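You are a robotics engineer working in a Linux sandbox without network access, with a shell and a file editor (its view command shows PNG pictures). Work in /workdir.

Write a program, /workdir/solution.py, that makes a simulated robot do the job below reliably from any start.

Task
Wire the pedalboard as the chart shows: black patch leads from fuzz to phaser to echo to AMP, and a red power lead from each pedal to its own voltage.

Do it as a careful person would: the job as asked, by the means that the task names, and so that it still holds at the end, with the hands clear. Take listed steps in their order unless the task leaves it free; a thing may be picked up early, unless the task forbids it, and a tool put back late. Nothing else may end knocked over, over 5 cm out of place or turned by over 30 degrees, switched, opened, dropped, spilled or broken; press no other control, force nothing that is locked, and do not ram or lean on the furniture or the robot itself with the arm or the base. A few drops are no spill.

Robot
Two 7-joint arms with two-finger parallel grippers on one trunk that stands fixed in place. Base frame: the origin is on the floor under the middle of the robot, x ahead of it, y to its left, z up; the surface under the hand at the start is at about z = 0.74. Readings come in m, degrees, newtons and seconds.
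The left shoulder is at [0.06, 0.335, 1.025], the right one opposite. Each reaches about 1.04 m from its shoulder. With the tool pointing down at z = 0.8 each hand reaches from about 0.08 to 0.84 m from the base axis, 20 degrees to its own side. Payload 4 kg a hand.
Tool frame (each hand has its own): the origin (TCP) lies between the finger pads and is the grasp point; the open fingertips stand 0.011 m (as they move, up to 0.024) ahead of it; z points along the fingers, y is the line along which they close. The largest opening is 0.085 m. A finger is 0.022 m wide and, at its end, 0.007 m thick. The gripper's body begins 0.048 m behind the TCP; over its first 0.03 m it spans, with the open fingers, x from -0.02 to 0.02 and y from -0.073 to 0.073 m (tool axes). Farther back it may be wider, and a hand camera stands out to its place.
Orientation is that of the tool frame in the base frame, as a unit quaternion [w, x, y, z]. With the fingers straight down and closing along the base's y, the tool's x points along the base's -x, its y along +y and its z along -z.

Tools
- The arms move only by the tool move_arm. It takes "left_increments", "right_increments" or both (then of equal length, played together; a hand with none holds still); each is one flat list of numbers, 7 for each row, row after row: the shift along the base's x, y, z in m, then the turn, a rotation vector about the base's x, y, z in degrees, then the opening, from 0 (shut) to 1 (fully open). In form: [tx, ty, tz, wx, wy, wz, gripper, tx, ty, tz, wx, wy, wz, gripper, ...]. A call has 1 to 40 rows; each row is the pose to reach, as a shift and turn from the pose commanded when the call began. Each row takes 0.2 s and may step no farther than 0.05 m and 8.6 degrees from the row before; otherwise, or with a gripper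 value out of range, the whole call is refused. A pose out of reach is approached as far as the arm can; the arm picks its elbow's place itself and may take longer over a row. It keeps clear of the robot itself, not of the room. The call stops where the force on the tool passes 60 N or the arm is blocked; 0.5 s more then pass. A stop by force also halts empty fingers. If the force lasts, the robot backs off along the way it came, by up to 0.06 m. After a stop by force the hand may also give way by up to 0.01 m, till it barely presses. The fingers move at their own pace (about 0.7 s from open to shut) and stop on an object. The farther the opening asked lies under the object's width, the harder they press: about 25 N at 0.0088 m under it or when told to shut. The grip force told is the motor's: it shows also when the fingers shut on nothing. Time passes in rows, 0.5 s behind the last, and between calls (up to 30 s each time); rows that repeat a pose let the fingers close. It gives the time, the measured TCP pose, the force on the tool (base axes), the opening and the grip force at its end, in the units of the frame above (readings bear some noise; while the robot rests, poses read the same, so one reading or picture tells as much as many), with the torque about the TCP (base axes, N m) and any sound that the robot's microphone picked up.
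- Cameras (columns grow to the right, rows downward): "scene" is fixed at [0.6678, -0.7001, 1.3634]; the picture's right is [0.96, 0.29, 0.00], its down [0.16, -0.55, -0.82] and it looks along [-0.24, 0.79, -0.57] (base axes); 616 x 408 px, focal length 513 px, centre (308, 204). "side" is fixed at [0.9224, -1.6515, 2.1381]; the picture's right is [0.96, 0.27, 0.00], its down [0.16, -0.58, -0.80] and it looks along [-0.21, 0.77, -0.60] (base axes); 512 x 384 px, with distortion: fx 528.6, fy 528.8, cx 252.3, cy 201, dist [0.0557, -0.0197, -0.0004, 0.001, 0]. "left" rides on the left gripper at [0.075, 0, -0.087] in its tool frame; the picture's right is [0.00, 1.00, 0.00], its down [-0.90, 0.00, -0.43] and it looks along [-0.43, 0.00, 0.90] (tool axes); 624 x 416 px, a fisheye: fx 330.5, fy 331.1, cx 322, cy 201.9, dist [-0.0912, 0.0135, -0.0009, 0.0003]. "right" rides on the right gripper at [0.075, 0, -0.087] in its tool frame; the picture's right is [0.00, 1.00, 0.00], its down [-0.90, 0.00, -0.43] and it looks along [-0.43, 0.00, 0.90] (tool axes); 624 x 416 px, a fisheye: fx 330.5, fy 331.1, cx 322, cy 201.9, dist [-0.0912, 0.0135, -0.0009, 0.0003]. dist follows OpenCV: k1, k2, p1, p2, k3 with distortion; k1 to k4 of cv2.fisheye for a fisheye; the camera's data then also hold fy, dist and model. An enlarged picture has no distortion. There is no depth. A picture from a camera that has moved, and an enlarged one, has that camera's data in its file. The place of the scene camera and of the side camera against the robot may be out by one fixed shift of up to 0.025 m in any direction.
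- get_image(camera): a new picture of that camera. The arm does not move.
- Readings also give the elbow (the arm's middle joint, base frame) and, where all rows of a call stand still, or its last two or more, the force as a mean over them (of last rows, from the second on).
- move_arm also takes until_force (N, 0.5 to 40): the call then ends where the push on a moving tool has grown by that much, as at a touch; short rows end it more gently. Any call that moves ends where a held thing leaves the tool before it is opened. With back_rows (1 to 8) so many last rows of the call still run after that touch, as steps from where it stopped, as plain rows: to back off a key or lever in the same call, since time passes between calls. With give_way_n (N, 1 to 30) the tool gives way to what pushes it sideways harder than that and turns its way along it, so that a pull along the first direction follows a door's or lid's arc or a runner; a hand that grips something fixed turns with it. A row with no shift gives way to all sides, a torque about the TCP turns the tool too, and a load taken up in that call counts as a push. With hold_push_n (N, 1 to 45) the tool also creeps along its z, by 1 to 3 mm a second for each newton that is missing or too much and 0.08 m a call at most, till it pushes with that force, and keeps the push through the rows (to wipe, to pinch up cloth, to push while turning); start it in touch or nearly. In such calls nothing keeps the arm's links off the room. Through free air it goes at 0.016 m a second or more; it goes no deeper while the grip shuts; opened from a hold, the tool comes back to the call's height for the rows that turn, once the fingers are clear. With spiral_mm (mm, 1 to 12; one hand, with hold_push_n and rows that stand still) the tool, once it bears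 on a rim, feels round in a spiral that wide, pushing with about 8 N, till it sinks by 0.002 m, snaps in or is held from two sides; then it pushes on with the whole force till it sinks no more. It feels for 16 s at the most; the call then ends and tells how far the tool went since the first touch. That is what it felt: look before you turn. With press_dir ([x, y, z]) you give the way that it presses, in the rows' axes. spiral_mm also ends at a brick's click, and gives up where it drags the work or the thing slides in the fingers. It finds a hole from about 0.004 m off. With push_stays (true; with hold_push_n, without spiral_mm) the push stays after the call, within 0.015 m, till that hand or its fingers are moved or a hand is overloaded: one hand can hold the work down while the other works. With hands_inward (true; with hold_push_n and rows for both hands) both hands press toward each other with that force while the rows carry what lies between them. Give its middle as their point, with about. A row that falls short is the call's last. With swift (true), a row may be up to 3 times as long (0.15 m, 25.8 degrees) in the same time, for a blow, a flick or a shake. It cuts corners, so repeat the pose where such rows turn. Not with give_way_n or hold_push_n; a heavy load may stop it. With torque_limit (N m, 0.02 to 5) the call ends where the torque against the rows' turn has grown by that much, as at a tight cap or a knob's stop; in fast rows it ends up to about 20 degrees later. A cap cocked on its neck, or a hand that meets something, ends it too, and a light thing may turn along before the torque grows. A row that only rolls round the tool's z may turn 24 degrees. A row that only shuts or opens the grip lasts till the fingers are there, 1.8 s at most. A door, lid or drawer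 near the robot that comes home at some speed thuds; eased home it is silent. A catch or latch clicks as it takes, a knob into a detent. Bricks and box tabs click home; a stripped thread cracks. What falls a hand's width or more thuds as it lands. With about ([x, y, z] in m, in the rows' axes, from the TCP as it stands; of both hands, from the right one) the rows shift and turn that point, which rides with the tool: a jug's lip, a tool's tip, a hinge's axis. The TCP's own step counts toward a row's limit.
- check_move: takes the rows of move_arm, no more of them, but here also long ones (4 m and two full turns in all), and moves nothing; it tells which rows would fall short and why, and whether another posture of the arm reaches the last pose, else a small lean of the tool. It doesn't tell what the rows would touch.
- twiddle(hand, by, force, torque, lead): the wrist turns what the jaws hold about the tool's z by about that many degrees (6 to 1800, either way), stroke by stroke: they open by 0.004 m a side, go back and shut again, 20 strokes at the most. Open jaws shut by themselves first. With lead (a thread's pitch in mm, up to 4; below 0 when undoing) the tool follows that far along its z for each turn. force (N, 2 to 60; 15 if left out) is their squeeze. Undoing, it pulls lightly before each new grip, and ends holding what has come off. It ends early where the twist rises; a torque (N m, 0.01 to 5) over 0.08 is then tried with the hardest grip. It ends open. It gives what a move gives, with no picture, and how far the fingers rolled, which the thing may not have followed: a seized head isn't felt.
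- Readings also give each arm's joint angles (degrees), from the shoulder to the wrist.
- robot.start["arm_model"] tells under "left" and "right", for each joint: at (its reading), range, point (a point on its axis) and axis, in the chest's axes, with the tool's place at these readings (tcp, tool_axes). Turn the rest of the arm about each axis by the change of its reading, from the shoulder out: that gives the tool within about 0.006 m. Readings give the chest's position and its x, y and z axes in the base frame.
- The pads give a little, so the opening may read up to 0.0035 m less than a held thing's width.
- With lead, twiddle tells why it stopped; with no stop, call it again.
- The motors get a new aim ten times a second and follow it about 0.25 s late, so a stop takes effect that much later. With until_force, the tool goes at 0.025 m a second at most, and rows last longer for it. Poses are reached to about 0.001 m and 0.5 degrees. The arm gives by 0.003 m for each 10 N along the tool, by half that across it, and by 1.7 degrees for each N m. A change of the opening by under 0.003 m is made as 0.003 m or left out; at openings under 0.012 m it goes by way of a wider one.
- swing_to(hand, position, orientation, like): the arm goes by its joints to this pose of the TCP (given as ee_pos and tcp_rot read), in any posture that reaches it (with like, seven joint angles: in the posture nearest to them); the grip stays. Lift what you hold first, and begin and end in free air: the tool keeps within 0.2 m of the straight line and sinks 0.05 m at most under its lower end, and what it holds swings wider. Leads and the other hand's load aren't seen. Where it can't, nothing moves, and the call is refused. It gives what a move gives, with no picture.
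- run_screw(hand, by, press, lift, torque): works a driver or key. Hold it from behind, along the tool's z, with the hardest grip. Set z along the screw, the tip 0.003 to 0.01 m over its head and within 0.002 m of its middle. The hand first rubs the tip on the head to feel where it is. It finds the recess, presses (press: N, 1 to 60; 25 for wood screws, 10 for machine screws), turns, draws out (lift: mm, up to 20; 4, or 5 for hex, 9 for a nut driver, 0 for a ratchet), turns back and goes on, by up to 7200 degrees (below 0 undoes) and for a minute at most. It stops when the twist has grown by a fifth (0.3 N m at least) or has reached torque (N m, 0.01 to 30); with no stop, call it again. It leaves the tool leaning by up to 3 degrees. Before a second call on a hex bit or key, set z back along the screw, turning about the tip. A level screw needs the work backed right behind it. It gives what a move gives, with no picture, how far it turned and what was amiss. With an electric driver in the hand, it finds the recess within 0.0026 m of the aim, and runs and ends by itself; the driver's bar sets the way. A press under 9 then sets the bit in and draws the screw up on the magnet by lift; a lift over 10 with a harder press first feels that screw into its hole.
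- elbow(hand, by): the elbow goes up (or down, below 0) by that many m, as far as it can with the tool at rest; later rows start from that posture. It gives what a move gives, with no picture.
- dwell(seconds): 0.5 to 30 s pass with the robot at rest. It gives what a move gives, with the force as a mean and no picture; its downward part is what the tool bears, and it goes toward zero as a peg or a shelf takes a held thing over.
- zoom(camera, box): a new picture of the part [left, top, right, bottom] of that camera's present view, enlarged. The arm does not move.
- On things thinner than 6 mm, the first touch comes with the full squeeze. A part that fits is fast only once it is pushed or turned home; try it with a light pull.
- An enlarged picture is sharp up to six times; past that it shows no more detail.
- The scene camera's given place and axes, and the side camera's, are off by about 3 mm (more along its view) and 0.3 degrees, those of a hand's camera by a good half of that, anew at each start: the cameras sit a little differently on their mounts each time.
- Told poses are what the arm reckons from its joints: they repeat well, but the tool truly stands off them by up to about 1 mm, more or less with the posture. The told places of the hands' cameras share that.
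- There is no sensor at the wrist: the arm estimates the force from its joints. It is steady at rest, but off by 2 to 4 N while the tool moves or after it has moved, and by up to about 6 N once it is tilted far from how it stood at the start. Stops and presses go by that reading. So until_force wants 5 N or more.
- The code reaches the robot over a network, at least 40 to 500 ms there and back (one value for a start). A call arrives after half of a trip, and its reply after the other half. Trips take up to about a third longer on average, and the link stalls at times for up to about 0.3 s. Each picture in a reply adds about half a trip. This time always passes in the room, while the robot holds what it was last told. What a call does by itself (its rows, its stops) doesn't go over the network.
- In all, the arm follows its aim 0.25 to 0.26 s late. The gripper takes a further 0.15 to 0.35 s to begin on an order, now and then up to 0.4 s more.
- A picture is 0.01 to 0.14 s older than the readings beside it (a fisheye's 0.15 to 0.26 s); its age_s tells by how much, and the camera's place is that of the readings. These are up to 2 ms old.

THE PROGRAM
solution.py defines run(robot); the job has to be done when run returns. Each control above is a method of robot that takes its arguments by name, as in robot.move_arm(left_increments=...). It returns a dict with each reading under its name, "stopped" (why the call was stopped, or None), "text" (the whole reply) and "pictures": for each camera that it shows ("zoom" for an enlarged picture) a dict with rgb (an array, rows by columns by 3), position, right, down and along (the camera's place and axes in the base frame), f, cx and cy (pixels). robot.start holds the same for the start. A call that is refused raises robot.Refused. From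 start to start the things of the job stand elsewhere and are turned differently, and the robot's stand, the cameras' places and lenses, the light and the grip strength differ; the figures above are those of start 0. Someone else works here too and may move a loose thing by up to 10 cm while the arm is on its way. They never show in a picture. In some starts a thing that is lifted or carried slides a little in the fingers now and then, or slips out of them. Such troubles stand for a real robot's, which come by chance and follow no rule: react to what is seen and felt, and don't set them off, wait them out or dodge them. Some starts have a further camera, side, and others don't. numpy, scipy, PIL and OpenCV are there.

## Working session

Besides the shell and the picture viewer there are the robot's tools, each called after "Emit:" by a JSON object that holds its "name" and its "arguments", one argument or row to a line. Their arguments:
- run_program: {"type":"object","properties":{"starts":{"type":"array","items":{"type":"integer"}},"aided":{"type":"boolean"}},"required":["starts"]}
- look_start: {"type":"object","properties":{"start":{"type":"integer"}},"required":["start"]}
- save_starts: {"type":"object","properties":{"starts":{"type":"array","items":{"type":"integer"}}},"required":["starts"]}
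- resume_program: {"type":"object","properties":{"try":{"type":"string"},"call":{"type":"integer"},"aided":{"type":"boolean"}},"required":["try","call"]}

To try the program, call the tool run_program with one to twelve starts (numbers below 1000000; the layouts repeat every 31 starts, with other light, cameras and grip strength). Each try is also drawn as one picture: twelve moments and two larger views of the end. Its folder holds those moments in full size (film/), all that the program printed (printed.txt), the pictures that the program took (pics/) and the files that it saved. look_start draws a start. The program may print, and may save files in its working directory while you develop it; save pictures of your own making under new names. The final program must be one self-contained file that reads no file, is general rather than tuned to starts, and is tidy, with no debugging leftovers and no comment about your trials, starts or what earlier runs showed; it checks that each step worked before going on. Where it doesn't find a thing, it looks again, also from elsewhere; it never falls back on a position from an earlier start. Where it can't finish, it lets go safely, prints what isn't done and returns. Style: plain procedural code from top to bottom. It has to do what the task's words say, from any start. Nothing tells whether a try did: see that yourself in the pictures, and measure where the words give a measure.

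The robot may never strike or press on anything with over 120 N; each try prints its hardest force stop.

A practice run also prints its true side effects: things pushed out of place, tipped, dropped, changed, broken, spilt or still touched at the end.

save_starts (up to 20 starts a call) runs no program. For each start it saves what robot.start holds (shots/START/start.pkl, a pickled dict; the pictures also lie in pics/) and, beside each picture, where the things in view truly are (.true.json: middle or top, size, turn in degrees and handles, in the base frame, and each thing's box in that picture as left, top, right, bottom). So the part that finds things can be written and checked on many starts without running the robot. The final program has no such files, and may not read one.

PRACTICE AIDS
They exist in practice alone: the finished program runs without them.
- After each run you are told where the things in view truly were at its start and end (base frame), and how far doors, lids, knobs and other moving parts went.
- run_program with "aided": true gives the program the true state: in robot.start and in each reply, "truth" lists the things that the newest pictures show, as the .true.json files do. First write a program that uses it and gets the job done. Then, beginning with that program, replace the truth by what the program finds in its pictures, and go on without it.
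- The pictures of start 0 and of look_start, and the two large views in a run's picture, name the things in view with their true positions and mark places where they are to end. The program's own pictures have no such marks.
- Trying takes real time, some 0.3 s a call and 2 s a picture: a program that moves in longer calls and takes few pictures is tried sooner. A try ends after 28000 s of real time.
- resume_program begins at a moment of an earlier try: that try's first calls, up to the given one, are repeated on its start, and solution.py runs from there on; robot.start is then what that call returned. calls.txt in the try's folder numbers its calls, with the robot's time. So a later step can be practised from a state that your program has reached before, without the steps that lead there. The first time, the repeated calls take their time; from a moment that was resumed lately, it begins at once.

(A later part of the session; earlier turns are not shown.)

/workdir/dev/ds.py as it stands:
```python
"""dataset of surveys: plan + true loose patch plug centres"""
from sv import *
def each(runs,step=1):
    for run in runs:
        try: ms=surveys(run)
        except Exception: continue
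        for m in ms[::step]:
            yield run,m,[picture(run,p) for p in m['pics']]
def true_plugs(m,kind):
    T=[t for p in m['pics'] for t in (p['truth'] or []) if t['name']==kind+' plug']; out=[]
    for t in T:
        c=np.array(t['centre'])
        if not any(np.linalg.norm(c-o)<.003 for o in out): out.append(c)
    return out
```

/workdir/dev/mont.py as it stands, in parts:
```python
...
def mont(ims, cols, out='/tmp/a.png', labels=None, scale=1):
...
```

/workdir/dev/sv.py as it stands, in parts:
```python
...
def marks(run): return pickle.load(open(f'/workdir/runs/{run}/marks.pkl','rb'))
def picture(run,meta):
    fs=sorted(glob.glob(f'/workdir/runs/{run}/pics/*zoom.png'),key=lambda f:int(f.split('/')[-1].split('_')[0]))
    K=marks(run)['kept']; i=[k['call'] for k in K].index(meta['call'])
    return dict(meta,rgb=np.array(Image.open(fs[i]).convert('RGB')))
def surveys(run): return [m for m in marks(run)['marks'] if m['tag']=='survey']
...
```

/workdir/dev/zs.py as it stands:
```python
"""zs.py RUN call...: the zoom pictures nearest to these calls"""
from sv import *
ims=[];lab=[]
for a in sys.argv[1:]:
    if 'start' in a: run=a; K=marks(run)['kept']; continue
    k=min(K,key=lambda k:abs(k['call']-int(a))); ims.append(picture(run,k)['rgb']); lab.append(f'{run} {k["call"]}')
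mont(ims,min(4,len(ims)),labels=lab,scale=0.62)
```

Emit:
{"name": "run_program", "arguments": {
  "starts": [3105,4035,4032,4038,4039,4046,4036,4041,4045,4047,4052,4057]
}}

```text
start 3105: the program ran to its end; ended at 1009 s after 437 calls; force stops 0; side effects: none; picture: runs/037_start3105/film.png
truly, at the start (base frame, m): patch lead middle [0.303, 0.006, 0.743]; patch plug middle [0.345, -0.095, 0.746], turned -148.0 degrees; patch plug middle [0.374, -0.076, 0.746], turned 43.0 degrees; patch lead middle [0.391, -0.053, 0.743]; patch plug middle [0.45, -0.146, 0.746], turned -131.0 degrees; patch plug middle [0.473, -0.12, 0.746], turned -132.0 degrees; patch lead middle [0.402, 0.061, 0.743]; patch plug middle [0.473, -0.02, 0.746], turned -129.0 degrees; patch plug middle [0.496, 0.007, 0.746], turned -130.0 degrees; power lead middle [0.582, -0.288, 0.743]; power plug middle [0.496, -0.239, 0.745], turned 50.0 degrees; power plug middle [0.519, -0.213, 0.745], turned 50.0 degrees; power lead middle [0.69, -0.278, 0.754]; power plug middle [0.631, -0.212, 0.745], turned 38.0 degrees; power plug middle [0.657, -0.191, 0.745], turned -142.0 degrees; power lead middle [0.653, -0.197, 0.743]
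truly, at the end (base frame, m): patch lead middle [0.563, -0.125, 0.769]; patch plug middle [0.699, -0.133, 0.786], turned 38.0 degrees; patch plug middle [0.543, 0.011, 0.786], turned -33.0 degrees; patch lead middle [0.641, -0.213, 0.771]; patch plug middle [0.658, -0.097, 0.786], turned -37.0 degrees; patch plug middle [0.748, -0.18, 0.786], turned -43.0 degrees; patch lead middle [0.408, 0.0, 0.767]; patch plug middle [0.456, 0.093, 0.786], turned 91.0 degrees; patch plug middle [0.494, 0.057, 0.786], turned -43.0 degrees; power lead middle [0.595, -0.172, 0.78]; power plug middle [0.716, -0.165, 0.786], turned 154.0 degrees; power plug middle [0.601, -0.058, 0.786], turned -41.0 degrees; power lead middle [0.519, -0.078, 0.772]; power plug middle [0.512, 0.026, 0.786], turned 138.0 degrees; power plug middle [0.626, -0.08, 0.786], turned 144.0 degrees; power lead middle [0.445, -0.019, 0.776]
All six leads are connected.
{'SEATED': 12, 'SHIFT': 1} cpu 107

start 4035: the program ran to its end; ended at 1323 s after 475 calls; force stops 0; side effects: none; picture: runs/037_start4035/film.png
truly, at the start (base frame, m): patch lead middle [0.303, 0.006, 0.743]; patch plug middle [0.345, -0.095, 0.746], turned -148.0 degrees; patch plug middle [0.374, -0.076, 0.746], turned 43.0 degrees; patch lead middle [0.391, -0.053, 0.743]; patch plug middle [0.45, -0.146, 0.746], turned -131.0 degrees; patch plug middle [0.473, -0.12, 0.746], turned -132.0 degrees; patch lead middle [0.402, 0.061, 0.743]; patch plug middle [0.473, -0.02, 0.746], turned -129.0 degrees; patch plug middle [0.496, 0.007, 0.746], turned -130.0 degrees; power lead middle [0.582, -0.288, 0.743]; power plug middle [0.496, -0.239, 0.745], turned 50.0 degrees; power plug middle [0.519, -0.213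, 0.745], turned 50.0 degrees; power lead middle [0.69, -0.278, 0.754]; power plug middle [0.631, -0.212, 0.745], turned 38.0 degrees; power plug middle [0.657, -0.191, 0.745], turned -142.0 degrees; power lead middle [0.653, -0.197, 0.743]
truly, at the end (base frame, m): patch lead middle [0.564, -0.125, 0.766]; patch plug middle [0.699, -0.133, 0.786], turned -34.0 degrees; patch plug middle [0.543, 0.01, 0.786], turned -41.0 degrees; patch lead middle [0.641, -0.213, 0.771]; patch plug middle [0.659, -0.096, 0.786], turned -41.0 degrees; patch plug middle [0.749, -0.18, 0.786], turned -43.0 degrees; patch lead middle [0.407, 0.0, 0.769]; patch plug middle [0.456, 0.093, 0.786], turned -39.0 degrees; patch plug middle [0.494, 0.057, 0.786], turned -43.0 degrees; power lead middle [0.596, -0.171, 0.785]; power plug middle [0.717, -0.164, 0.786], turned -49.0 degrees; power plug middle [0.601, -0.058, 0.786], turned -42.0 degrees; power lead middle [0.518, -0.076, 0.78]; power plug middle [0.511, 0.026, 0.786], turned -43.0 degrees; power plug middle [0.627, -0.08, 0.786], turned 139.0 degrees; power lead middle [0.448, -0.017, 0.782]
All six leads are connected.
{'SEATED': 12, 'SHIFT': 4} cpu 138

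start 4032: the program ran to its end; ended at 1005 s after 433 calls; force stops 0; side effects: none; picture: runs/037_start4032/film.png
truly, at the start (base frame, m): patch lead middle [0.383, 0.031, 0.743]; patch plug middle [0.434, -0.065, 0.746], turned -143.0 degrees; patch plug middle [0.462, -0.044, 0.746], turned -143.0 degrees; patch lead middle [0.398, 0.133, 0.743]; patch plug middle [0.456, 0.041, 0.746], turned -139.0 degrees; patch plug middle [0.482, 0.064, 0.746], turned -139.0 degrees; patch lead middle [0.44, 0.172, 0.743]; patch plug middle [0.512, 0.091, 0.746], turned -129.0 degrees; patch plug middle [0.534, 0.118, 0.746], turned -129.0 degrees; power lead middle [0.623, -0.187, 0.743]; power plug middle [0.536, -0.141, 0.745], turned 52.0 degrees; power plug middle [0.558, -0.114, 0.745], turned -128.0 degrees; power lead middle [0.582, -0.092, 0.743]; power plug middle [0.506, -0.029, 0.745], turned 36.0 degrees; power plug middle [0.534, -0.008, 0.745], turned -142.0 degrees; power lead middle [0.62, -0.055, 0.743]
truly, at the end (base frame, m): patch lead middle [0.651, -0.084, 0.769]; patch plug middle [0.769, -0.067, 0.786], turned 129.0 degrees; patch plug middle [0.69, 0.027, 0.786], turned 111.0 degrees; patch lead middle [0.59, 0.013, 0.776]; patch plug middle [0.588, 0.147, 0.786], turned 133.0 degrees; patch plug middle [0.725, -0.015, 0.786], turned 120.0 degrees; patch lead middle [0.448, 0.153, 0.765]; patch plug middle [0.544, 0.199, 0.786], turned 129.0 degrees; patch plug middle [0.511, 0.239, 0.786], turned -19.0 degrees; power lead middle [0.619, -0.042, 0.781]; power plug middle [0.638, 0.073, 0.786], turned -57.0 degrees; power plug middle [0.739, -0.048, 0.786], turned -48.0 degrees; power lead middle [0.541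, 0.05, 0.776]; power plug middle [0.559, 0.167, 0.786], turned -67.0 degrees; power plug middle [0.66, 0.047, 0.786], turned -49.0 degrees; power lead middle [0.492, 0.129, 0.78]
All six leads are connected.
{'SEATED': 12, 'SHIFT': 1} cpu 106

start 4038: the program ran to its end; ended at 1134 s after 477 calls; force stops 0; side effects: none; picture: runs/037_start4038/film.png
truly, at the start (base frame, m): patch lead middle [0.224, -0.193, 0.743]; patch plug middle [0.22, -0.302, 0.746], turned -173.0 degrees; patch plug middle [0.254, -0.298, 0.746], turned -173.0 degrees; patch lead middle [0.341, -0.144, 0.743]; patch plug middle [0.296, -0.243, 0.746], turned 163.0 degrees; patch plug middle [0.331, -0.253, 0.746], turned 166.0 degrees; patch lead middle [0.389, -0.2, 0.743]; patch plug middle [0.382, -0.308, 0.746], turned -174.0 degrees; patch plug middle [0.417, -0.304, 0.746], turned -174.0 degrees; power lead middle [0.228, -0.559, 0.743]; power plug middle [0.218, -0.461, 0.745], turned -4.0 degrees; power plug middle [0.253, -0.463, 0.745], turned -4.0 degrees; power lead middle [0.313, -0.553, 0.742]; power plug middle [0.284, -0.463, 0.745], turned 7.0 degrees; power plug middle [0.319, -0.459, 0.745], turned -174.0 degrees; power lead middle [0.376, -0.487, 0.743]
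truly, at the end (base frame, m): patch lead middle [0.353, -0.485, 0.769]; patch plug middle [0.452, -0.552, 0.786], turned 86.0 degrees; patch plug middle [0.457, -0.429, 0.786], turned -91.0 degrees; patch lead middle [0.376, -0.371, 0.778]; patch plug middle [0.465, -0.272, 0.786], turned 90.0 degrees; patch plug middle [0.455, -0.484, 0.786], turned -87.0 degrees; patch lead middle [0.368, -0.174, 0.771]; patch plug middle [0.471, -0.152, 0.786], turned -88.0 degrees; patch plug middle [0.468, -0.204, 0.786], turned -93.0 degrees; power lead middle [0.358, -0.434, 0.782]; power plug middle [0.451, -0.36, 0.786], turned 88.0 degrees; power plug middle [0.442, -0.517, 0.786], turned 89.0 degrees; power lead middle [0.384, -0.227, 0.787]; power plug middle [0.453, -0.326, 0.786], turned 85.0 degrees; power plug middle [0.464, -0.118, 0.786], turned -100.0 degrees; power lead middle [0.37, -0.317, 0.785]
All six leads are connected.
{'SEATED': 12, 'SHIFT': 2} cpu 114

start 4039: the program ran to its end; ended at 1254 s after 481 calls; force stops 0; side effects: none; picture: runs/037_start4039/film.png
truly, at the start (base frame, m): patch lead middle [0.376, -0.009, 0.743]; patch plug middle [0.427, -0.111, 0.746], turned -145.0 degrees; patch plug middle [0.449, -0.083, 0.746], turned -146.0 degrees; patch lead middle [0.435, 0.056, 0.747]; patch plug middle [0.488, -0.039, 0.746], turned 26.0 degrees; patch plug middle [0.513, -0.011, 0.748], turned 75.0 degrees; patch lead middle [0.425, 0.095, 0.743]; patch plug middle [0.501, 0.018, 0.746], turned -126.0 degrees; patch plug middle [0.522, 0.046, 0.746], turned -126.0 degrees; power lead middle [0.663, -0.309, 0.743]; power plug middle [0.588, -0.247, 0.745], turned 45.0 degrees; power plug middle [0.613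, -0.222, 0.745], turned -135.0 degrees; power lead middle [0.63, -0.198, 0.743]; power plug middle [0.555, -0.134, 0.745], turned 39.0 degrees; power plug middle [0.582, -0.112, 0.745], turned 39.0 degrees; power lead middle [0.696, -0.154, 0.743]
truly, at the end (base frame, m): patch lead middle [0.441, 0.028, 0.764]; patch plug middle [0.531, 0.084, 0.786], turned -18.0 degrees; patch plug middle [0.494, 0.12, 0.786], turned -34.0 degrees; patch lead middle [0.662, -0.171, 0.784]; patch plug middle [0.694, -0.071, 0.786], turned 142.0 degrees; patch plug middle [0.784, -0.155, 0.786], turned -42.0 degrees; patch lead middle [0.607, -0.087, 0.775]; patch plug middle [0.58, 0.037, 0.786], turned 136.0 degrees; patch plug middle [0.734, -0.109, 0.786], turned 135.0 degrees; power lead middle [0.482, 0.009, 0.773]; power plug middle [0.462, 0.136, 0.786], turned 135.0 degrees; power plug middle [0.613, -0.008, 0.786], turned -48.0 degrees; power lead middle [0.639, -0.155, 0.788]; power plug middle [0.638, -0.031, 0.786], turned 135.0 degrees; power plug middle [0.752, -0.139, 0.786], turned -54.0 degrees; power lead middle [0.554, -0.07, 0.777]
All six leads are connected.
{'SEATED': 12, 'SHIFT': 5} cpu 147

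start 4046: the program ran to its end; ended at 1080 s after 441 calls; force stops 0; side effects: none; picture: runs/037_start4046/film.png
truly, at the start (base frame, m): patch lead middle [0.281, -0.125, 0.743]; patch plug middle [0.279, -0.234, 0.746], turned -172.0 degrees; patch plug middle [0.314, -0.229, 0.746], turned -172.0 degrees; patch lead middle [0.34, -0.031, 0.743]; patch plug middle [0.351, -0.14, 0.746], turned -165.0 degrees; patch plug middle [0.384, -0.13, 0.746], turned -166.0 degrees; patch lead middle [0.467, -0.101, 0.743]; patch plug middle [0.448, -0.208, 0.746], turned 179.0 degrees; patch plug middle [0.483, -0.209, 0.746], turned 179.0 degrees; power lead middle [0.306, -0.466, 0.743]; power plug middle [0.284, -0.37, 0.745], turned 3.0 degrees; power plug middle [0.319, -0.368, 0.745], turned 3.0 degrees; power lead middle [0.381, -0.355, 0.743]; power plug middle [0.354, -0.262, 0.745], turned 11.0 degrees; power plug middle [0.388, -0.256, 0.745], turned -169.0 degrees; power lead middle [0.449, -0.433, 0.743]
truly, at the end (base frame, m): patch lead middle [0.439, -0.328, 0.774]; patch plug middle [0.527, -0.229, 0.786], turned 88.0 degrees; patch plug middle [0.519, -0.44, 0.786], turned -77.0 degrees; patch lead middle [0.423, -0.442, 0.779]; patch plug middle [0.521, -0.385, 0.786], turned -91.0 degrees; patch plug middle [0.516, -0.508, 0.786], turned -93.0 degrees; patch lead middle [0.433, -0.131, 0.766]; patch plug middle [0.533, -0.109, 0.786], turned -88.0 degrees; patch plug middle [0.531, -0.16, 0.786], turned -92.0 degrees; power lead middle [0.423, -0.402, 0.774]; power plug middle [0.513, -0.317, 0.786], turned 89.0 degrees; power plug middle [0.506, -0.474, 0.786], turned -63.0 degrees; power lead middle [0.428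, -0.264, 0.772]; power plug middle [0.519, -0.194, 0.786], turned -112.0 degrees; power plug middle [0.512, -0.351, 0.786], turned -94.0 degrees; power lead middle [0.444, -0.177, 0.777]
All six leads are connected.
{'SEATED': 12} cpu 96

start 4036: the program ran to its end; ended at 935 s after 422 calls; force stops 0; side effects: none; picture: runs/037_start4036/film.png
truly, at the start (base frame, m): patch lead middle [0.301, 0.018, 0.743]; patch plug middle [0.335, -0.085, 0.746], turned -153.0 degrees; patch plug middle [0.366, -0.069, 0.746], turned -153.0 degrees; patch lead middle [0.399, -0.025, 0.743]; patch plug middle [0.437, -0.126, 0.746], turned -152.0 degrees; patch plug middle [0.468, -0.109, 0.746], turned 29.0 degrees; patch lead middle [0.407, 0.051, 0.743]; patch plug middle [0.481, -0.029, 0.746], turned -129.0 degrees; patch plug middle [0.502, -0.001, 0.746], turned -127.0 degrees; power lead middle [0.602, -0.331, 0.743]; power plug middle [0.513, -0.288, 0.745], turned 54.0 degrees; power plug middle [0.534, -0.259, 0.745], turned 54.0 degrees; power lead middle [0.582, -0.245, 0.743]; power plug middle [0.499, -0.193, 0.745], turned 48.0 degrees; power plug middle [0.522, -0.167, 0.745], turned 48.0 degrees; power lead middle [0.613, -0.195, 0.743]
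truly, at the end (base frame, m): patch lead middle [0.628, -0.166, 0.79]; patch plug middle [0.674, -0.08, 0.786], turned -54.0 degrees; patch plug middle [0.754, -0.173, 0.786], turned -7.0 degrees; patch lead middle [0.574, -0.098, 0.772]; patch plug middle [0.71, -0.122, 0.786], turned 119.0 degrees; patch plug middle [0.572, 0.039, 0.786], turned -45.0 degrees; patch lead middle [0.436, 0.044, 0.767]; patch plug middle [0.494, 0.13, 0.786], turned -45.0 degrees; patch plug middle [0.527, 0.091, 0.786], turned -49.0 degrees; power lead middle [0.606, -0.153, 0.788]; power plug middle [0.724, -0.154, 0.786], turned -66.0 degrees; power plug middle [0.622, -0.035, 0.786], turned 126.0 degrees; power lead middle [0.541, -0.067, 0.782]; power plug middle [0.644, -0.061, 0.786], turned -48.0 degrees; power plug middle [0.542, 0.058, 0.786], turned 161.0 degrees; power lead middle [0.474, 0.02, 0.778]
All six leads are connected.
{'SEATED': 12} cpu 96

start 4041: the program ran to its end; ended at 1119 s after 421 calls; force stops 0; side effects: none; picture: runs/037_start4041/film.png
truly, at the start (base frame, m): patch lead middle [0.326, 0.009, 0.743]; patch plug middle [0.392, -0.077, 0.746], turned -134.0 degrees; patch plug middle [0.416, -0.052, 0.746], turned -134.0 degrees; patch lead middle [0.355, 0.064, 0.743]; patch plug middle [0.431, -0.014, 0.746], turned -127.0 degrees; patch plug middle [0.452, 0.015, 0.746], turned -127.0 degrees; patch lead middle [0.42, 0.112, 0.743]; patch plug middle [0.494, 0.032, 0.746], turned -128.0 degrees; patch plug middle [0.515, 0.06, 0.746], turned -128.0 degrees; power lead middle [0.587, -0.223, 0.743]; power plug middle [0.501, -0.173, 0.745], turned 49.0 degrees; power plug middle [0.524, -0.146, 0.745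], turned 49.0 degrees; power lead middle [0.618, -0.174, 0.743]; power plug middle [0.539, -0.115, 0.745], turned 43.0 degrees; power plug middle [0.565, -0.091, 0.745], turned 43.0 degrees; power lead middle [0.652, -0.09, 0.743]
truly, at the end (base frame, m): patch lead middle [0.715, -0.089, 0.82]; patch plug middle [0.771, -0.103, 0.786], turned 139.0 degrees; patch plug middle [0.677, -0.023, 0.786], turned 145.0 degrees; patch lead middle [0.583, -0.057, 0.768]; patch plug middle [0.719, -0.059, 0.786], turned 131.0 degrees; patch plug middle [0.557, 0.078, 0.786], turned -33.0 degrees; patch lead middle [0.423, 0.057, 0.772]; patch plug middle [0.466, 0.156, 0.786], turned -36.0 degrees; patch plug middle [0.505, 0.121, 0.786], turned -41.0 degrees; power lead middle [0.622, -0.103, 0.766]; power plug middle [0.619, 0.013, 0.786], turned -54.0 degrees; power plug middle [0.738, -0.089, 0.786], turned -40.0 degrees; power lead middle [0.525, -0.022, 0.776]; power plug middle [0.644, -0.009, 0.786], turned -176.0 degrees; power plug middle [0.525, 0.092, 0.786], turned -37.0 degrees; power lead middle [0.464, 0.04, 0.778]
All six leads are connected.
{'SEATED': 12, 'SHIFT': 1, 'TANGLE': 1} cpu 110

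start 4045: the program ran to its end; ended at 1008 s after 436 calls; force stops 0; side effects: none; picture: runs/037_start4045/film.png
truly, at the start (base frame, m): patch lead middle [0.364, -0.071, 0.743]; patch plug middle [0.413, -0.168, 0.746], turned -144.0 degrees; patch plug middle [0.441, -0.147, 0.746], turned -144.0 degrees; patch lead middle [0.396, -0.018, 0.743]; patch plug middle [0.462, -0.105, 0.746], turned -134.0 degrees; patch plug middle [0.486, -0.079, 0.746], turned -134.0 degrees; patch lead middle [0.43, 0.045, 0.743]; patch plug middle [0.501, -0.038, 0.746], turned -130.0 degrees; patch plug middle [0.523, -0.011, 0.746], turned -130.0 degrees; power lead middle [0.55, -0.288, 0.743]; power plug middle [0.467, -0.235, 0.745], turned 48.0 degrees; power plug middle [0.49, -0.21, 0.745], turned 44.0 degrees; power lead middle [0.637, -0.327, 0.743]; power plug middle [0.584, -0.244, 0.746], turned 52.0 degrees; power plug middle [0.615, -0.23, 0.745], turned 21.0 degrees; power lead middle [0.577, -0.237, 0.744]
truly, at the end (base frame, m): patch lead middle [0.698, -0.22, 0.772]; patch plug middle [0.714, -0.11, 0.786], turned 138.0 degrees; patch plug middle [0.805, -0.192, 0.786], turned 130.0 degrees; patch lead middle [0.617, -0.139, 0.777]; patch plug middle [0.597, -0.005, 0.786], turned 172.0 degrees; patch plug middle [0.754, -0.147, 0.786], turned -24.0 degrees; patch lead middle [0.462, -0.019, 0.767]; patch plug middle [0.508, 0.075, 0.786], turned -37.0 degrees; patch plug middle [0.546, 0.04, 0.786], turned -42.0 degrees; power lead middle [0.654, -0.19, 0.782]; power plug middle [0.657, -0.073, 0.786], turned 159.0 degrees; power plug middle [0.773, -0.177, 0.786], turned -42.0 degrees; power lead middle [0.57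, -0.111, 0.786]; power plug middle [0.682, -0.095, 0.786], turned 112.0 degrees; power plug middle [0.565, 0.009, 0.786], turned -45.0 degrees; power lead middle [0.5, -0.038, 0.779]
All six leads are connected.
{'SEATED': 12, 'SHIFT': 1} cpu 111

start 4047: the program ran to its end; ended at 1028 s after 444 calls; force stops 0; side effects: none; picture: runs/037_start4047/film.png
truly, at the start (base frame, m): patch lead middle [0.337, -0.063, 0.743]; patch plug middle [0.406, -0.148, 0.746], turned -132.0 degrees; patch plug middle [0.429, -0.122, 0.746], turned -132.0 degrees; patch lead middle [0.404, -0.025, 0.743]; patch plug middle [0.468, -0.113, 0.746], turned -135.0 degrees; patch plug middle [0.493, -0.088, 0.746], turned -135.0 degrees; patch lead middle [0.409, 0.073, 0.743]; patch plug middle [0.469, -0.018, 0.746], turned -137.0 degrees; patch plug middle [0.494, 0.006, 0.746], turned -138.0 degrees; power lead middle [0.559, -0.333, 0.743]; power plug middle [0.492, -0.26, 0.745], turned 32.0 degrees; power plug middle [0.522, -0.242, 0.745], turned 32.0 degrees; power lead middle [0.666, -0.265, 0.743]; power plug middle [0.578, -0.22, 0.745], turned 53.0 degrees; power plug middle [0.599, -0.192, 0.745], turned 53.0 degrees; power lead middle [0.662, -0.171, 0.743]
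truly, at the end (base frame, m): patch lead middle [0.664, -0.243, 0.77]; patch plug middle [0.78, -0.217, 0.786], turned 132.0 degrees; patch plug middle [0.696, -0.128, 0.786], turned -37.0 degrees; patch lead middle [0.597, -0.147, 0.775]; patch plug middle [0.587, -0.015, 0.786], turned 134.0 degrees; patch plug middle [0.734, -0.167, 0.786], turned 117.0 degrees; patch lead middle [0.449, -0.023, 0.783]; patch plug middle [0.504, 0.072, 0.786], turned -44.0 degrees; patch plug middle [0.539, 0.034, 0.786], turned -48.0 degrees; power lead middle [0.633, -0.205, 0.775]; power plug middle [0.641, -0.086, 0.786], turned 137.0 degrees; power plug middle [0.75, -0.199, 0.786], turned -52.0 degrees; power lead middle [0.495, -0.037, 0.773]; power plug middle [0.618, -0.061, 0.786], turned -45.0 degrees; power plug middle [0.473, 0.089, 0.786], turned 160.0 degrees; power lead middle [0.545, -0.111, 0.78]
All six leads are connected.
{'SEATED': 12, 'SHIFT': 1, 'BOOT': 1} cpu 106

start 4052: the program ran to its end; ended at 1066 s after 445 calls; force stops 0; side effects: none; picture: runs/037_start4052/film.png
truly, at the start (base frame, m): patch lead middle [0.238, -0.042, 0.742]; patch plug middle [0.339, -0.084, 0.746], turned 77.0 degrees; patch plug middle [0.347, -0.05, 0.746], turned 77.0 degrees; patch lead middle [0.356, -0.007, 0.743]; patch plug middle [0.428, -0.088, 0.746], turned -129.0 degrees; patch plug middle [0.45, -0.061, 0.746], turned -130.0 degrees; patch lead middle [0.416, 0.057, 0.743]; patch plug middle [0.482, -0.029, 0.746], turned -133.0 degrees; patch plug middle [0.506, -0.004, 0.746], turned -133.0 degrees; power lead middle [0.55, -0.271, 0.743]; power plug middle [0.471, -0.211, 0.745], turned 42.0 degrees; power plug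 middle [0.497, -0.187, 0.745], turned 42.0 degrees; power lead middle [0.659, -0.267, 0.742]; power plug middle [0.583, -0.229, 0.745], turned 67.0 degrees; power plug middle [0.596, -0.197, 0.745], turned -114.0 degrees; power lead middle [0.619, -0.188, 0.742]
truly, at the end (base frame, m): patch lead middle [0.557, -0.128, 0.765]; patch plug middle [0.692, -0.139, 0.786], turned 132.0 degrees; patch plug middle [0.538, 0.006, 0.786], turned -41.0 degrees; patch lead middle [0.63, -0.209, 0.778]; patch plug middle [0.652, -0.101, 0.786], turned -41.0 degrees; patch plug middle [0.742, -0.185, 0.786], turned -44.0 degrees; patch lead middle [0.431, -0.02, 0.774]; patch plug middle [0.451, 0.089, 0.786], turned -38.0 degrees; patch plug middle [0.488, 0.052, 0.786], turned -44.0 degrees; power lead middle [0.501, -0.091, 0.765]; power plug middle [0.506, 0.022, 0.786], turned -63.0 degrees; power plug middle [0.62, -0.086, 0.786], turned -43.0 degrees; power lead middle [0.612, -0.175, 0.774]; power plug middle [0.71, -0.17, 0.786], turned -44.0 degrees; power plug middle [0.595, -0.063, 0.786], turned -44.0 degrees; power lead middle [0.458, -0.011, 0.775]
All six leads are connected.
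{'SEATED': 12, 'SHIFT': 1} cpu 110

start 4057: the program ran to its end; ended at 1158 s after 472 calls; force stops 0; side effects: none; picture: runs/037_start4057/film.png
truly, at the start (base frame, m): patch lead middle [0.248, -0.069, 0.743]; patch plug middle [0.236, -0.177, 0.746], turned -177.0 degrees; patch plug middle [0.27, -0.175, 0.747], turned -78.0 degrees; patch lead middle [0.288, -0.18, 0.743]; patch plug middle [0.263, -0.287, 0.746], turned -170.0 degrees; patch plug middle [0.297, -0.281, 0.746], turned -170.0 degrees; patch lead middle [0.394, -0.174, 0.743]; patch plug middle [0.353, -0.275, 0.746], turned 167.0 degrees; patch plug middle [0.387, -0.283, 0.746], turned 167.0 degrees; power lead middle [0.238, -0.52, 0.743]; power plug middle [0.217, -0.424, 0.745], turned 2.0 degrees; power plug middle [0.252, -0.423, 0.745], turned 2.0 degrees; power lead middle [0.295, -0.506, 0.743]; power plug middle [0.29, -0.408, 0.745], turned -8.0 degrees; power plug middle [0.324, -0.412, 0.745], turned -7.0 degrees; power lead middle [0.375, -0.546, 0.743]
truly, at the end (base frame, m): patch lead middle [0.392, -0.503, 0.775]; patch plug middle [0.483, -0.439, 0.786], turned -85.0 degrees; patch plug middle [0.489, -0.562, 0.786], turned -88.0 degrees; patch lead middle [0.441, -0.392, 0.782]; patch plug middle [0.477, -0.282, 0.786], turned 93.0 degrees; patch plug middle [0.487, -0.494, 0.786], turned 88.0 degrees; patch lead middle [0.371, -0.191, 0.768]; patch plug middle [0.476, -0.214, 0.786], turned 91.0 degrees; patch plug middle [0.475, -0.162, 0.786], turned -82.0 degrees; power lead middle [0.391, -0.462, 0.766]; power plug middle [0.471, -0.371, 0.786], turned 91.0 degrees; power plug middle [0.478, -0.528, 0.786], turned 115.0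 degrees; power lead middle [0.385, -0.335, 0.768]; power plug middle [0.473, -0.405, 0.785], turned -70.0 degrees; power plug middle [0.466, -0.249, 0.786], turned -110.0 degrees; power lead middle [0.394, -0.236, 0.762]
All six leads are connected.
{'SEATED': 12, 'SHIFT': 1, 'BOOT': 1} cpu 111
```

```bash
cd /workdir/dev; cat resid.py | head -30; ls ../runs/037_start4041 ../runs/037_start4041/film; python lg.py '037*' | grep -v '^$' | sed -E 's/ \| [0-9]+:[A-Z0-9]+@-?[0-9]+,[0-9]+( |$)/\1/g;s/ \| [0-9]+:[A-Z0-9]+@-?[0-9]+,[0-9]+( |$)/\1/g' | cut -c1-500; python resid.py '037*'
```

```text
import re,glob,sys,numpy as np
for f in sorted(glob.glob('/workdir/runs/%s/log.txt'%sys.argv[1])):
    t=open(f).read(); rows=[]
    for part in t.split('] try ')[1:]:
        h=re.search(r'held (\S+) (\S+)',part); s=re.search(r'socket \D+?\d*V? (\d\.\d+) \[\s*(\S+)\s+(\S+?)\s*\]',part)
        if h and s: rows.append([float(h[1]),float(h[2]),float(s[2]),float(s[3])])
    r=np.array(rows); cam=re.search(r'camera right (\[.*?\])',t)[1]
    print(f.split('/')[-2][4:], 'slide %.1f dip %.1f u %.1f v %.1f'%tuple(np.median(r,0)), 'pulls',t.count('PULL'), cam)
../runs/037_start4041:
calls.txt
film
film.png
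log.txt
marks.pkl
pics
printed.txt
solution.py

../runs/037_start4041/film:
00_0s.png
01_60s.png
02_92s.png
03_141s.png
04_208s.png
05_267s.png
06_378s.png
07_474s.png
08_657s.png
09_901s.png
10_1002s.png
11_1119s.png
037_start3105  | 90:way@409,108/4>168,97 r23 | 327:SUPPLY18V@297,43 
037_start4032  | 133:PHASEROUT@205,151 | 275:shift@209,167/40>183,127 | 376:SUPPLY12V@376,229 
037_start4035  | 90:way@408,107/4>168,97 | 107:way@177,69/4>288,85 | 241:ECHOOUT@417,102 | 274:way@191,107/4>180,168 | 378:shift@225,142/40>240,190 
037_start4036  | 134:PHASEROUT@220,131 | 281:SUPPLY9V@225,166 r11 
037_start4038  | 140:shift@247,109/-29>175,106 | 193:way@387,140/4>168,134 | 325:SUPPLY9V@139,190 | 452:SUPPLY12V@353,182 
037_start4039  | 16:way@124,41/4>271,193 | 111:way@297,111/4>495,118 | 200:shift@152,169/40>235,182 | 213:shift@259,197/40>312,187 | 334:SUPPLY9V@204,153 | 357:way@313,36/4>168,169(c16) | 458:SUPPLY12V@257,173 
037_start4041  | 134:PHASEROUT@208,117 | 273:SUPPLY9V@200,177 | 329:shift@162,140/12>160,191 high go!416 TANGLE[416] 
037_start4045  | 91:way@264,119/4>300,86 go!225 | 322:PHASER18V@311,142 
037_start4046  | 141:PHASEROUT@254,114 | 294:SUPPLY9V@189,179 | 416:SUPPLY12V@332,183 
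037_start4047  | 94:way@262,85/4>264,170 | 232:ECHOOUT@476,185 | 366:PHASER18V@220,171 
037_start4052  | 136:PHASEROUT@213,184 | 169:way@386,142/4>492,195 | 298:SUPPLY9V@211,183 | 420:SUPPLY12V@358,168 
037_start4057  | 94:way@356,95/4>276,85 | 249:ECHOOUT@469,115 | 387:SUPPLY18V@354,175 
start3105 slide -0.2 dip 0.0 u -0.4 v -1.0 pulls 0 [ 0.0013 -0.0012  0.0041]
start4032 slide -1.5 dip 0.0 u 0.1 v -2.5 pulls 0 [ 0.0023  0.0021 -0.0032]
start4035 slide 0.8 dip 0.0 u 0.2 v -0.3 pulls 0 [ 0.0005 -0.0019 -0.0002]
start4036 slide -0.2 dip 0.0 u 0.9 v -0.3 pulls 0 [-0.0002  0.0005 -0.0007]
start4038 slide 1.0 dip 0.0 u 1.0 v 0.0 pulls 0 [ 0.0029  0.0003 -0.0031]
start4039 slide -0.5 dip -1.0 u 0.4 v -0.1 pulls 0 [0.0017 0.0015 0.0006]
start4041 slide -1.0 dip 0.0 u 0.7 v -0.6 pulls 0 [-0.0009  0.0003 -0.0001]
start4045 slide 0.2 dip 0.0 u -1.8 v -1.5 pulls 0 [0.0014 0.0002 0.0001]
start4046 slide 1.5 dip 0.0 u 1.4 v 0.9 pulls 0 [ 0.0016 -0.0011 -0.0043]
start4047 slide -0.5 dip 0.0 u 0.2 v 0.0 pulls 0 [0.001  0.0007 0.0007]
start4052 slide 1.5 dip 0.0 u 0.8 v -1.8 pulls 0 [ 0.0007 -0.0021 -0.0015]
start4057 slide 0.5 dip 0.0 u 0.0 v 0.3 pulls 0 [0.0003 0.0012 0.0017]
```

View /workdir/runs/037_start4041/film.png

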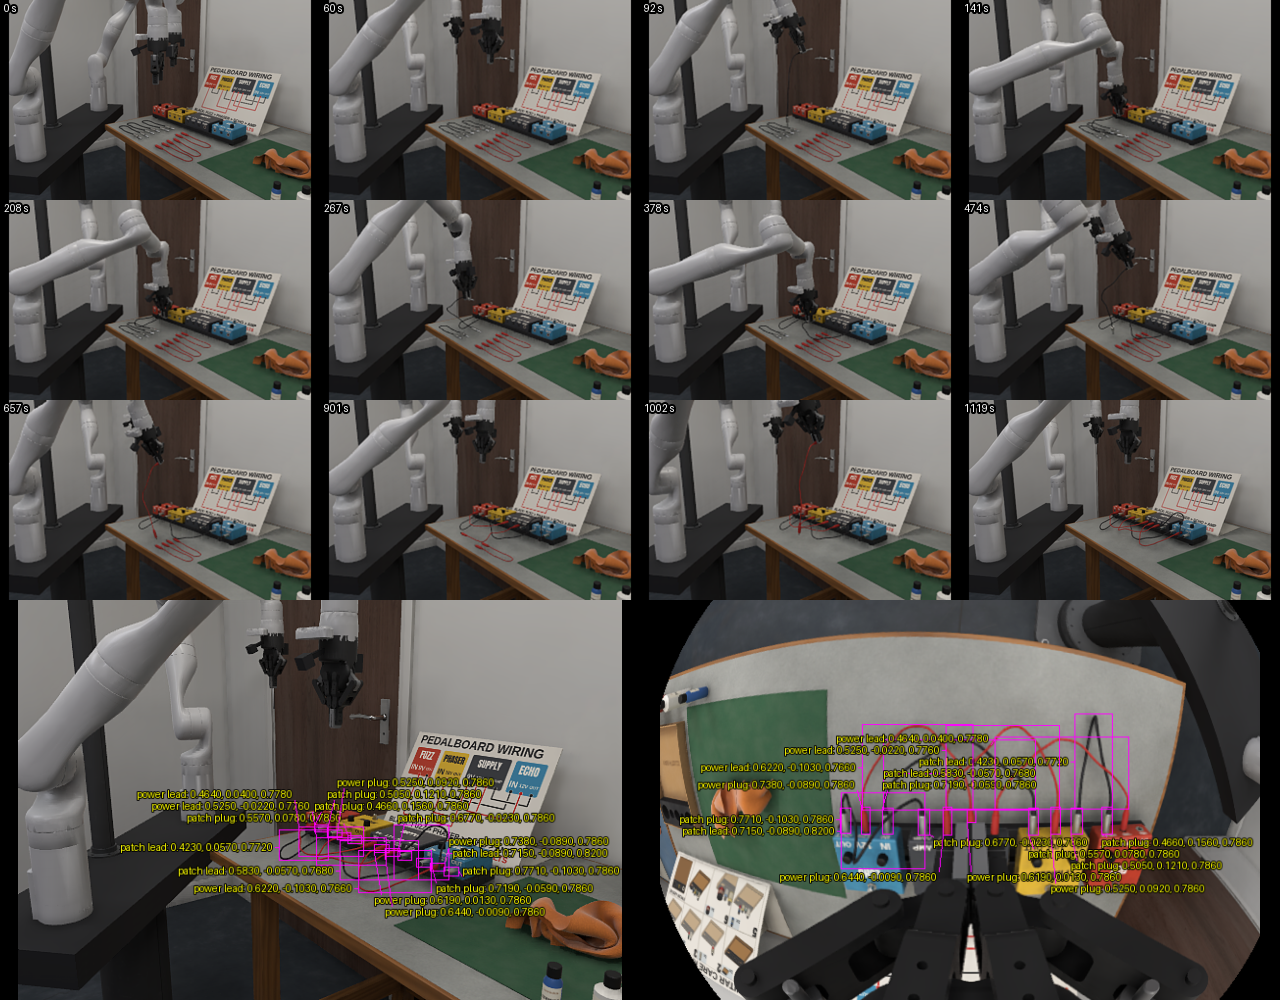

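```bash
cd /workdir; grep -n "^\[4[01][0-9]\]" runs/037_start4041/log.txt | cut -c1-260 | tail -22; cd dev; python zs.py 037_start4041 394 404 420 421
```

```text
255:[400] close look [-2.3 -0.7  0. ] -0.2 1.0 0.99
256:[402] down [-0.5 -0.5 -0.2] [-0.7, 0.3, 1.6] None
257:[403] gap 0.0109 37.1 [-0.5, 0.3, 1.6]
258:[405] carried True 0.0109 [-0.6, -0.6, 0.5] [-5.1, 69.6, -63.4, 55.1, -123.2, -73.8, 7.3]
259:[407] held -1.5 0.0 0.9 0.83 1.2
260:[407] socket ECHO 12V 0.76 [ 0.4 -0.9]
261:[409]    push aim 3.0 gone 3.8 F 1.8 [-0.1  0.2] 0.0109 [0. 0. 0.] 
262:[410]    push aim 6.0 gone 5.5 F 2.7 [-0.4 -0.4] 0.0109 [0. 0. 0.] 
263:[411]    push aim 9.0 gone 7.5 F 6.3 [-0.6  1. ] 0.0109 [0. 0. 0.] 
264:[412]    push aim 11.0 gone 8.7 F 8.7 [-0.3  0.2] 0.0109 [0. 0. 0.] 
265:[413]    push aim 13.0 gone 10.0 F 8.3 [-0.1  1.8] 0.0109 [0. 0. 0.] 
266:[414]    push aim 15.0 gone 13.6 F 5.2 [-1.5 -0.3] 0.0109 [0. 0. 0.] SNAP
267:[416]    ! ["stopped in row 6 (right hand): the force on the tool changed by as much as was asked; the commanded pose now lies on the row's line, as far along as the tool got"]
268:[416] go failed right (array([ 0.7366, -0.0911,  0.94  ]), array([49.4339,  8.1073,  0.0564])) [ 0.7359 -0.0892  0.8977] [5.9, 69.6, -63.2, 31.9, -125.0, -86.7, 15.5] ["stopped in row 6 (right hand): the force on the tool changed by as much as was asked; t
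269:[416] TANGLE [-1.4, -0.9, -5.0] [-1.1 -0.7 -0.3] [ 0.7359 -0.0892  0.8977]
270:[418] SEATED ECHO 12V 1115.1
```

View /tmp/a.png

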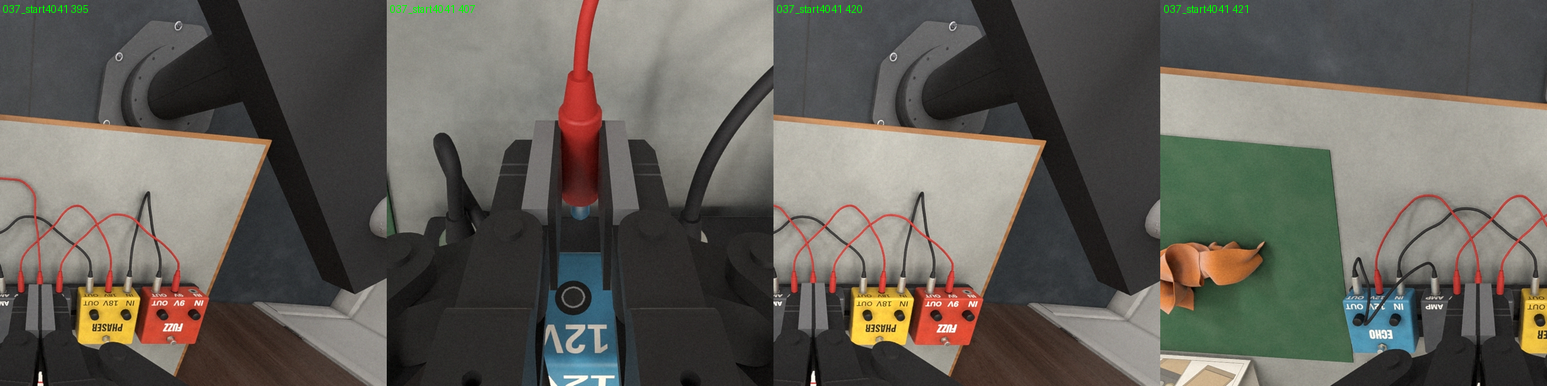

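```bash
cd /workdir/dev; python - <<'EOF'
from ds import *
run='037_start4041'; K=marks(run)['kept']; ims=[];lab=[]
for c in (272,366,396,400):
    k=min(K,key=lambda k:abs(k['call']-c)); ims.append(picture(run,k)['rgb']); lab.append(str(k['call']))
mont(ims,4,labels=lab,scale=0.62)
EOF
grep -n "^\[39[0-9]\]" ../runs/037_start4041/log.txt | cut -c1-260 | tail -4
```

```text
251:[393] SEATED SUPPLY 12V 1052.5
252:[396] survey [ 0.4158  0.2038 49.6341] 0.68 1054.8
253:[396] leads [(3.6, ['FUZZ 9V', 'SUPPLY 9V']), (4.3, ['SUPPLY 18V', 'PHASER 18V']), (-8.0, ['SUPPLY 12V', (467, 188, -89, 0.99)])] 50.0
254:[396] try right ECHO 12V [467 188] (8, 0) 0 gap 0.022 retreat 0.0 0.1 False
```

View /tmp/a.png

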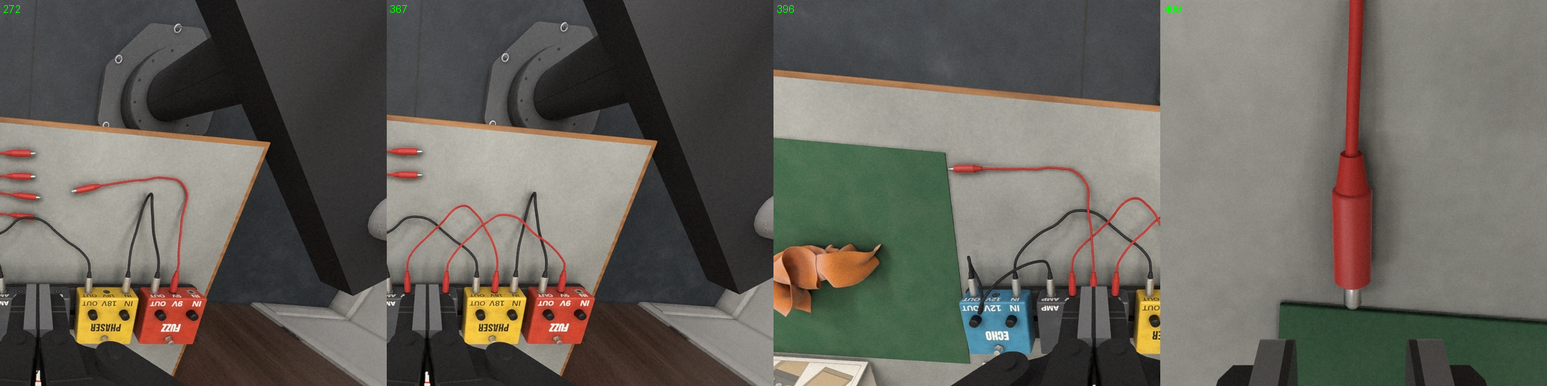

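```bash
cd /workdir/dev; python lg.py 037_start4041; python - <<'EOF'
from ds import *
run='037_start4041'; ims=[];lab=[]
for m in surveys(run)[4:10]:
    ims.append(picture(run,m['pics'][1])['rgb'][150:]); lab.append(str(m['call']))
mont(ims,3,labels=lab,scale=0.75)
EOF
```

```text
037_start4041  | 16:FUZZOUT@158,80 | 59:PHASERIN@217,149 | 93:ECHOIN@140,157 | 134:PHASEROUT@208,117 | 167:AMP@153,195 | 209:ECHOOUT@213,160 | 242:FUZZ9V@271,85 | 273:SUPPLY9V@200,177 | 298:SUPPLY18V@299,164 | 329:shift@162,140/12>160,191 high | 344:PHASER18V@160,192 | 368:SUPPLY12V@307,231 | 396:ECHO12V@467,188 go!416 TANGLE[416] 
```

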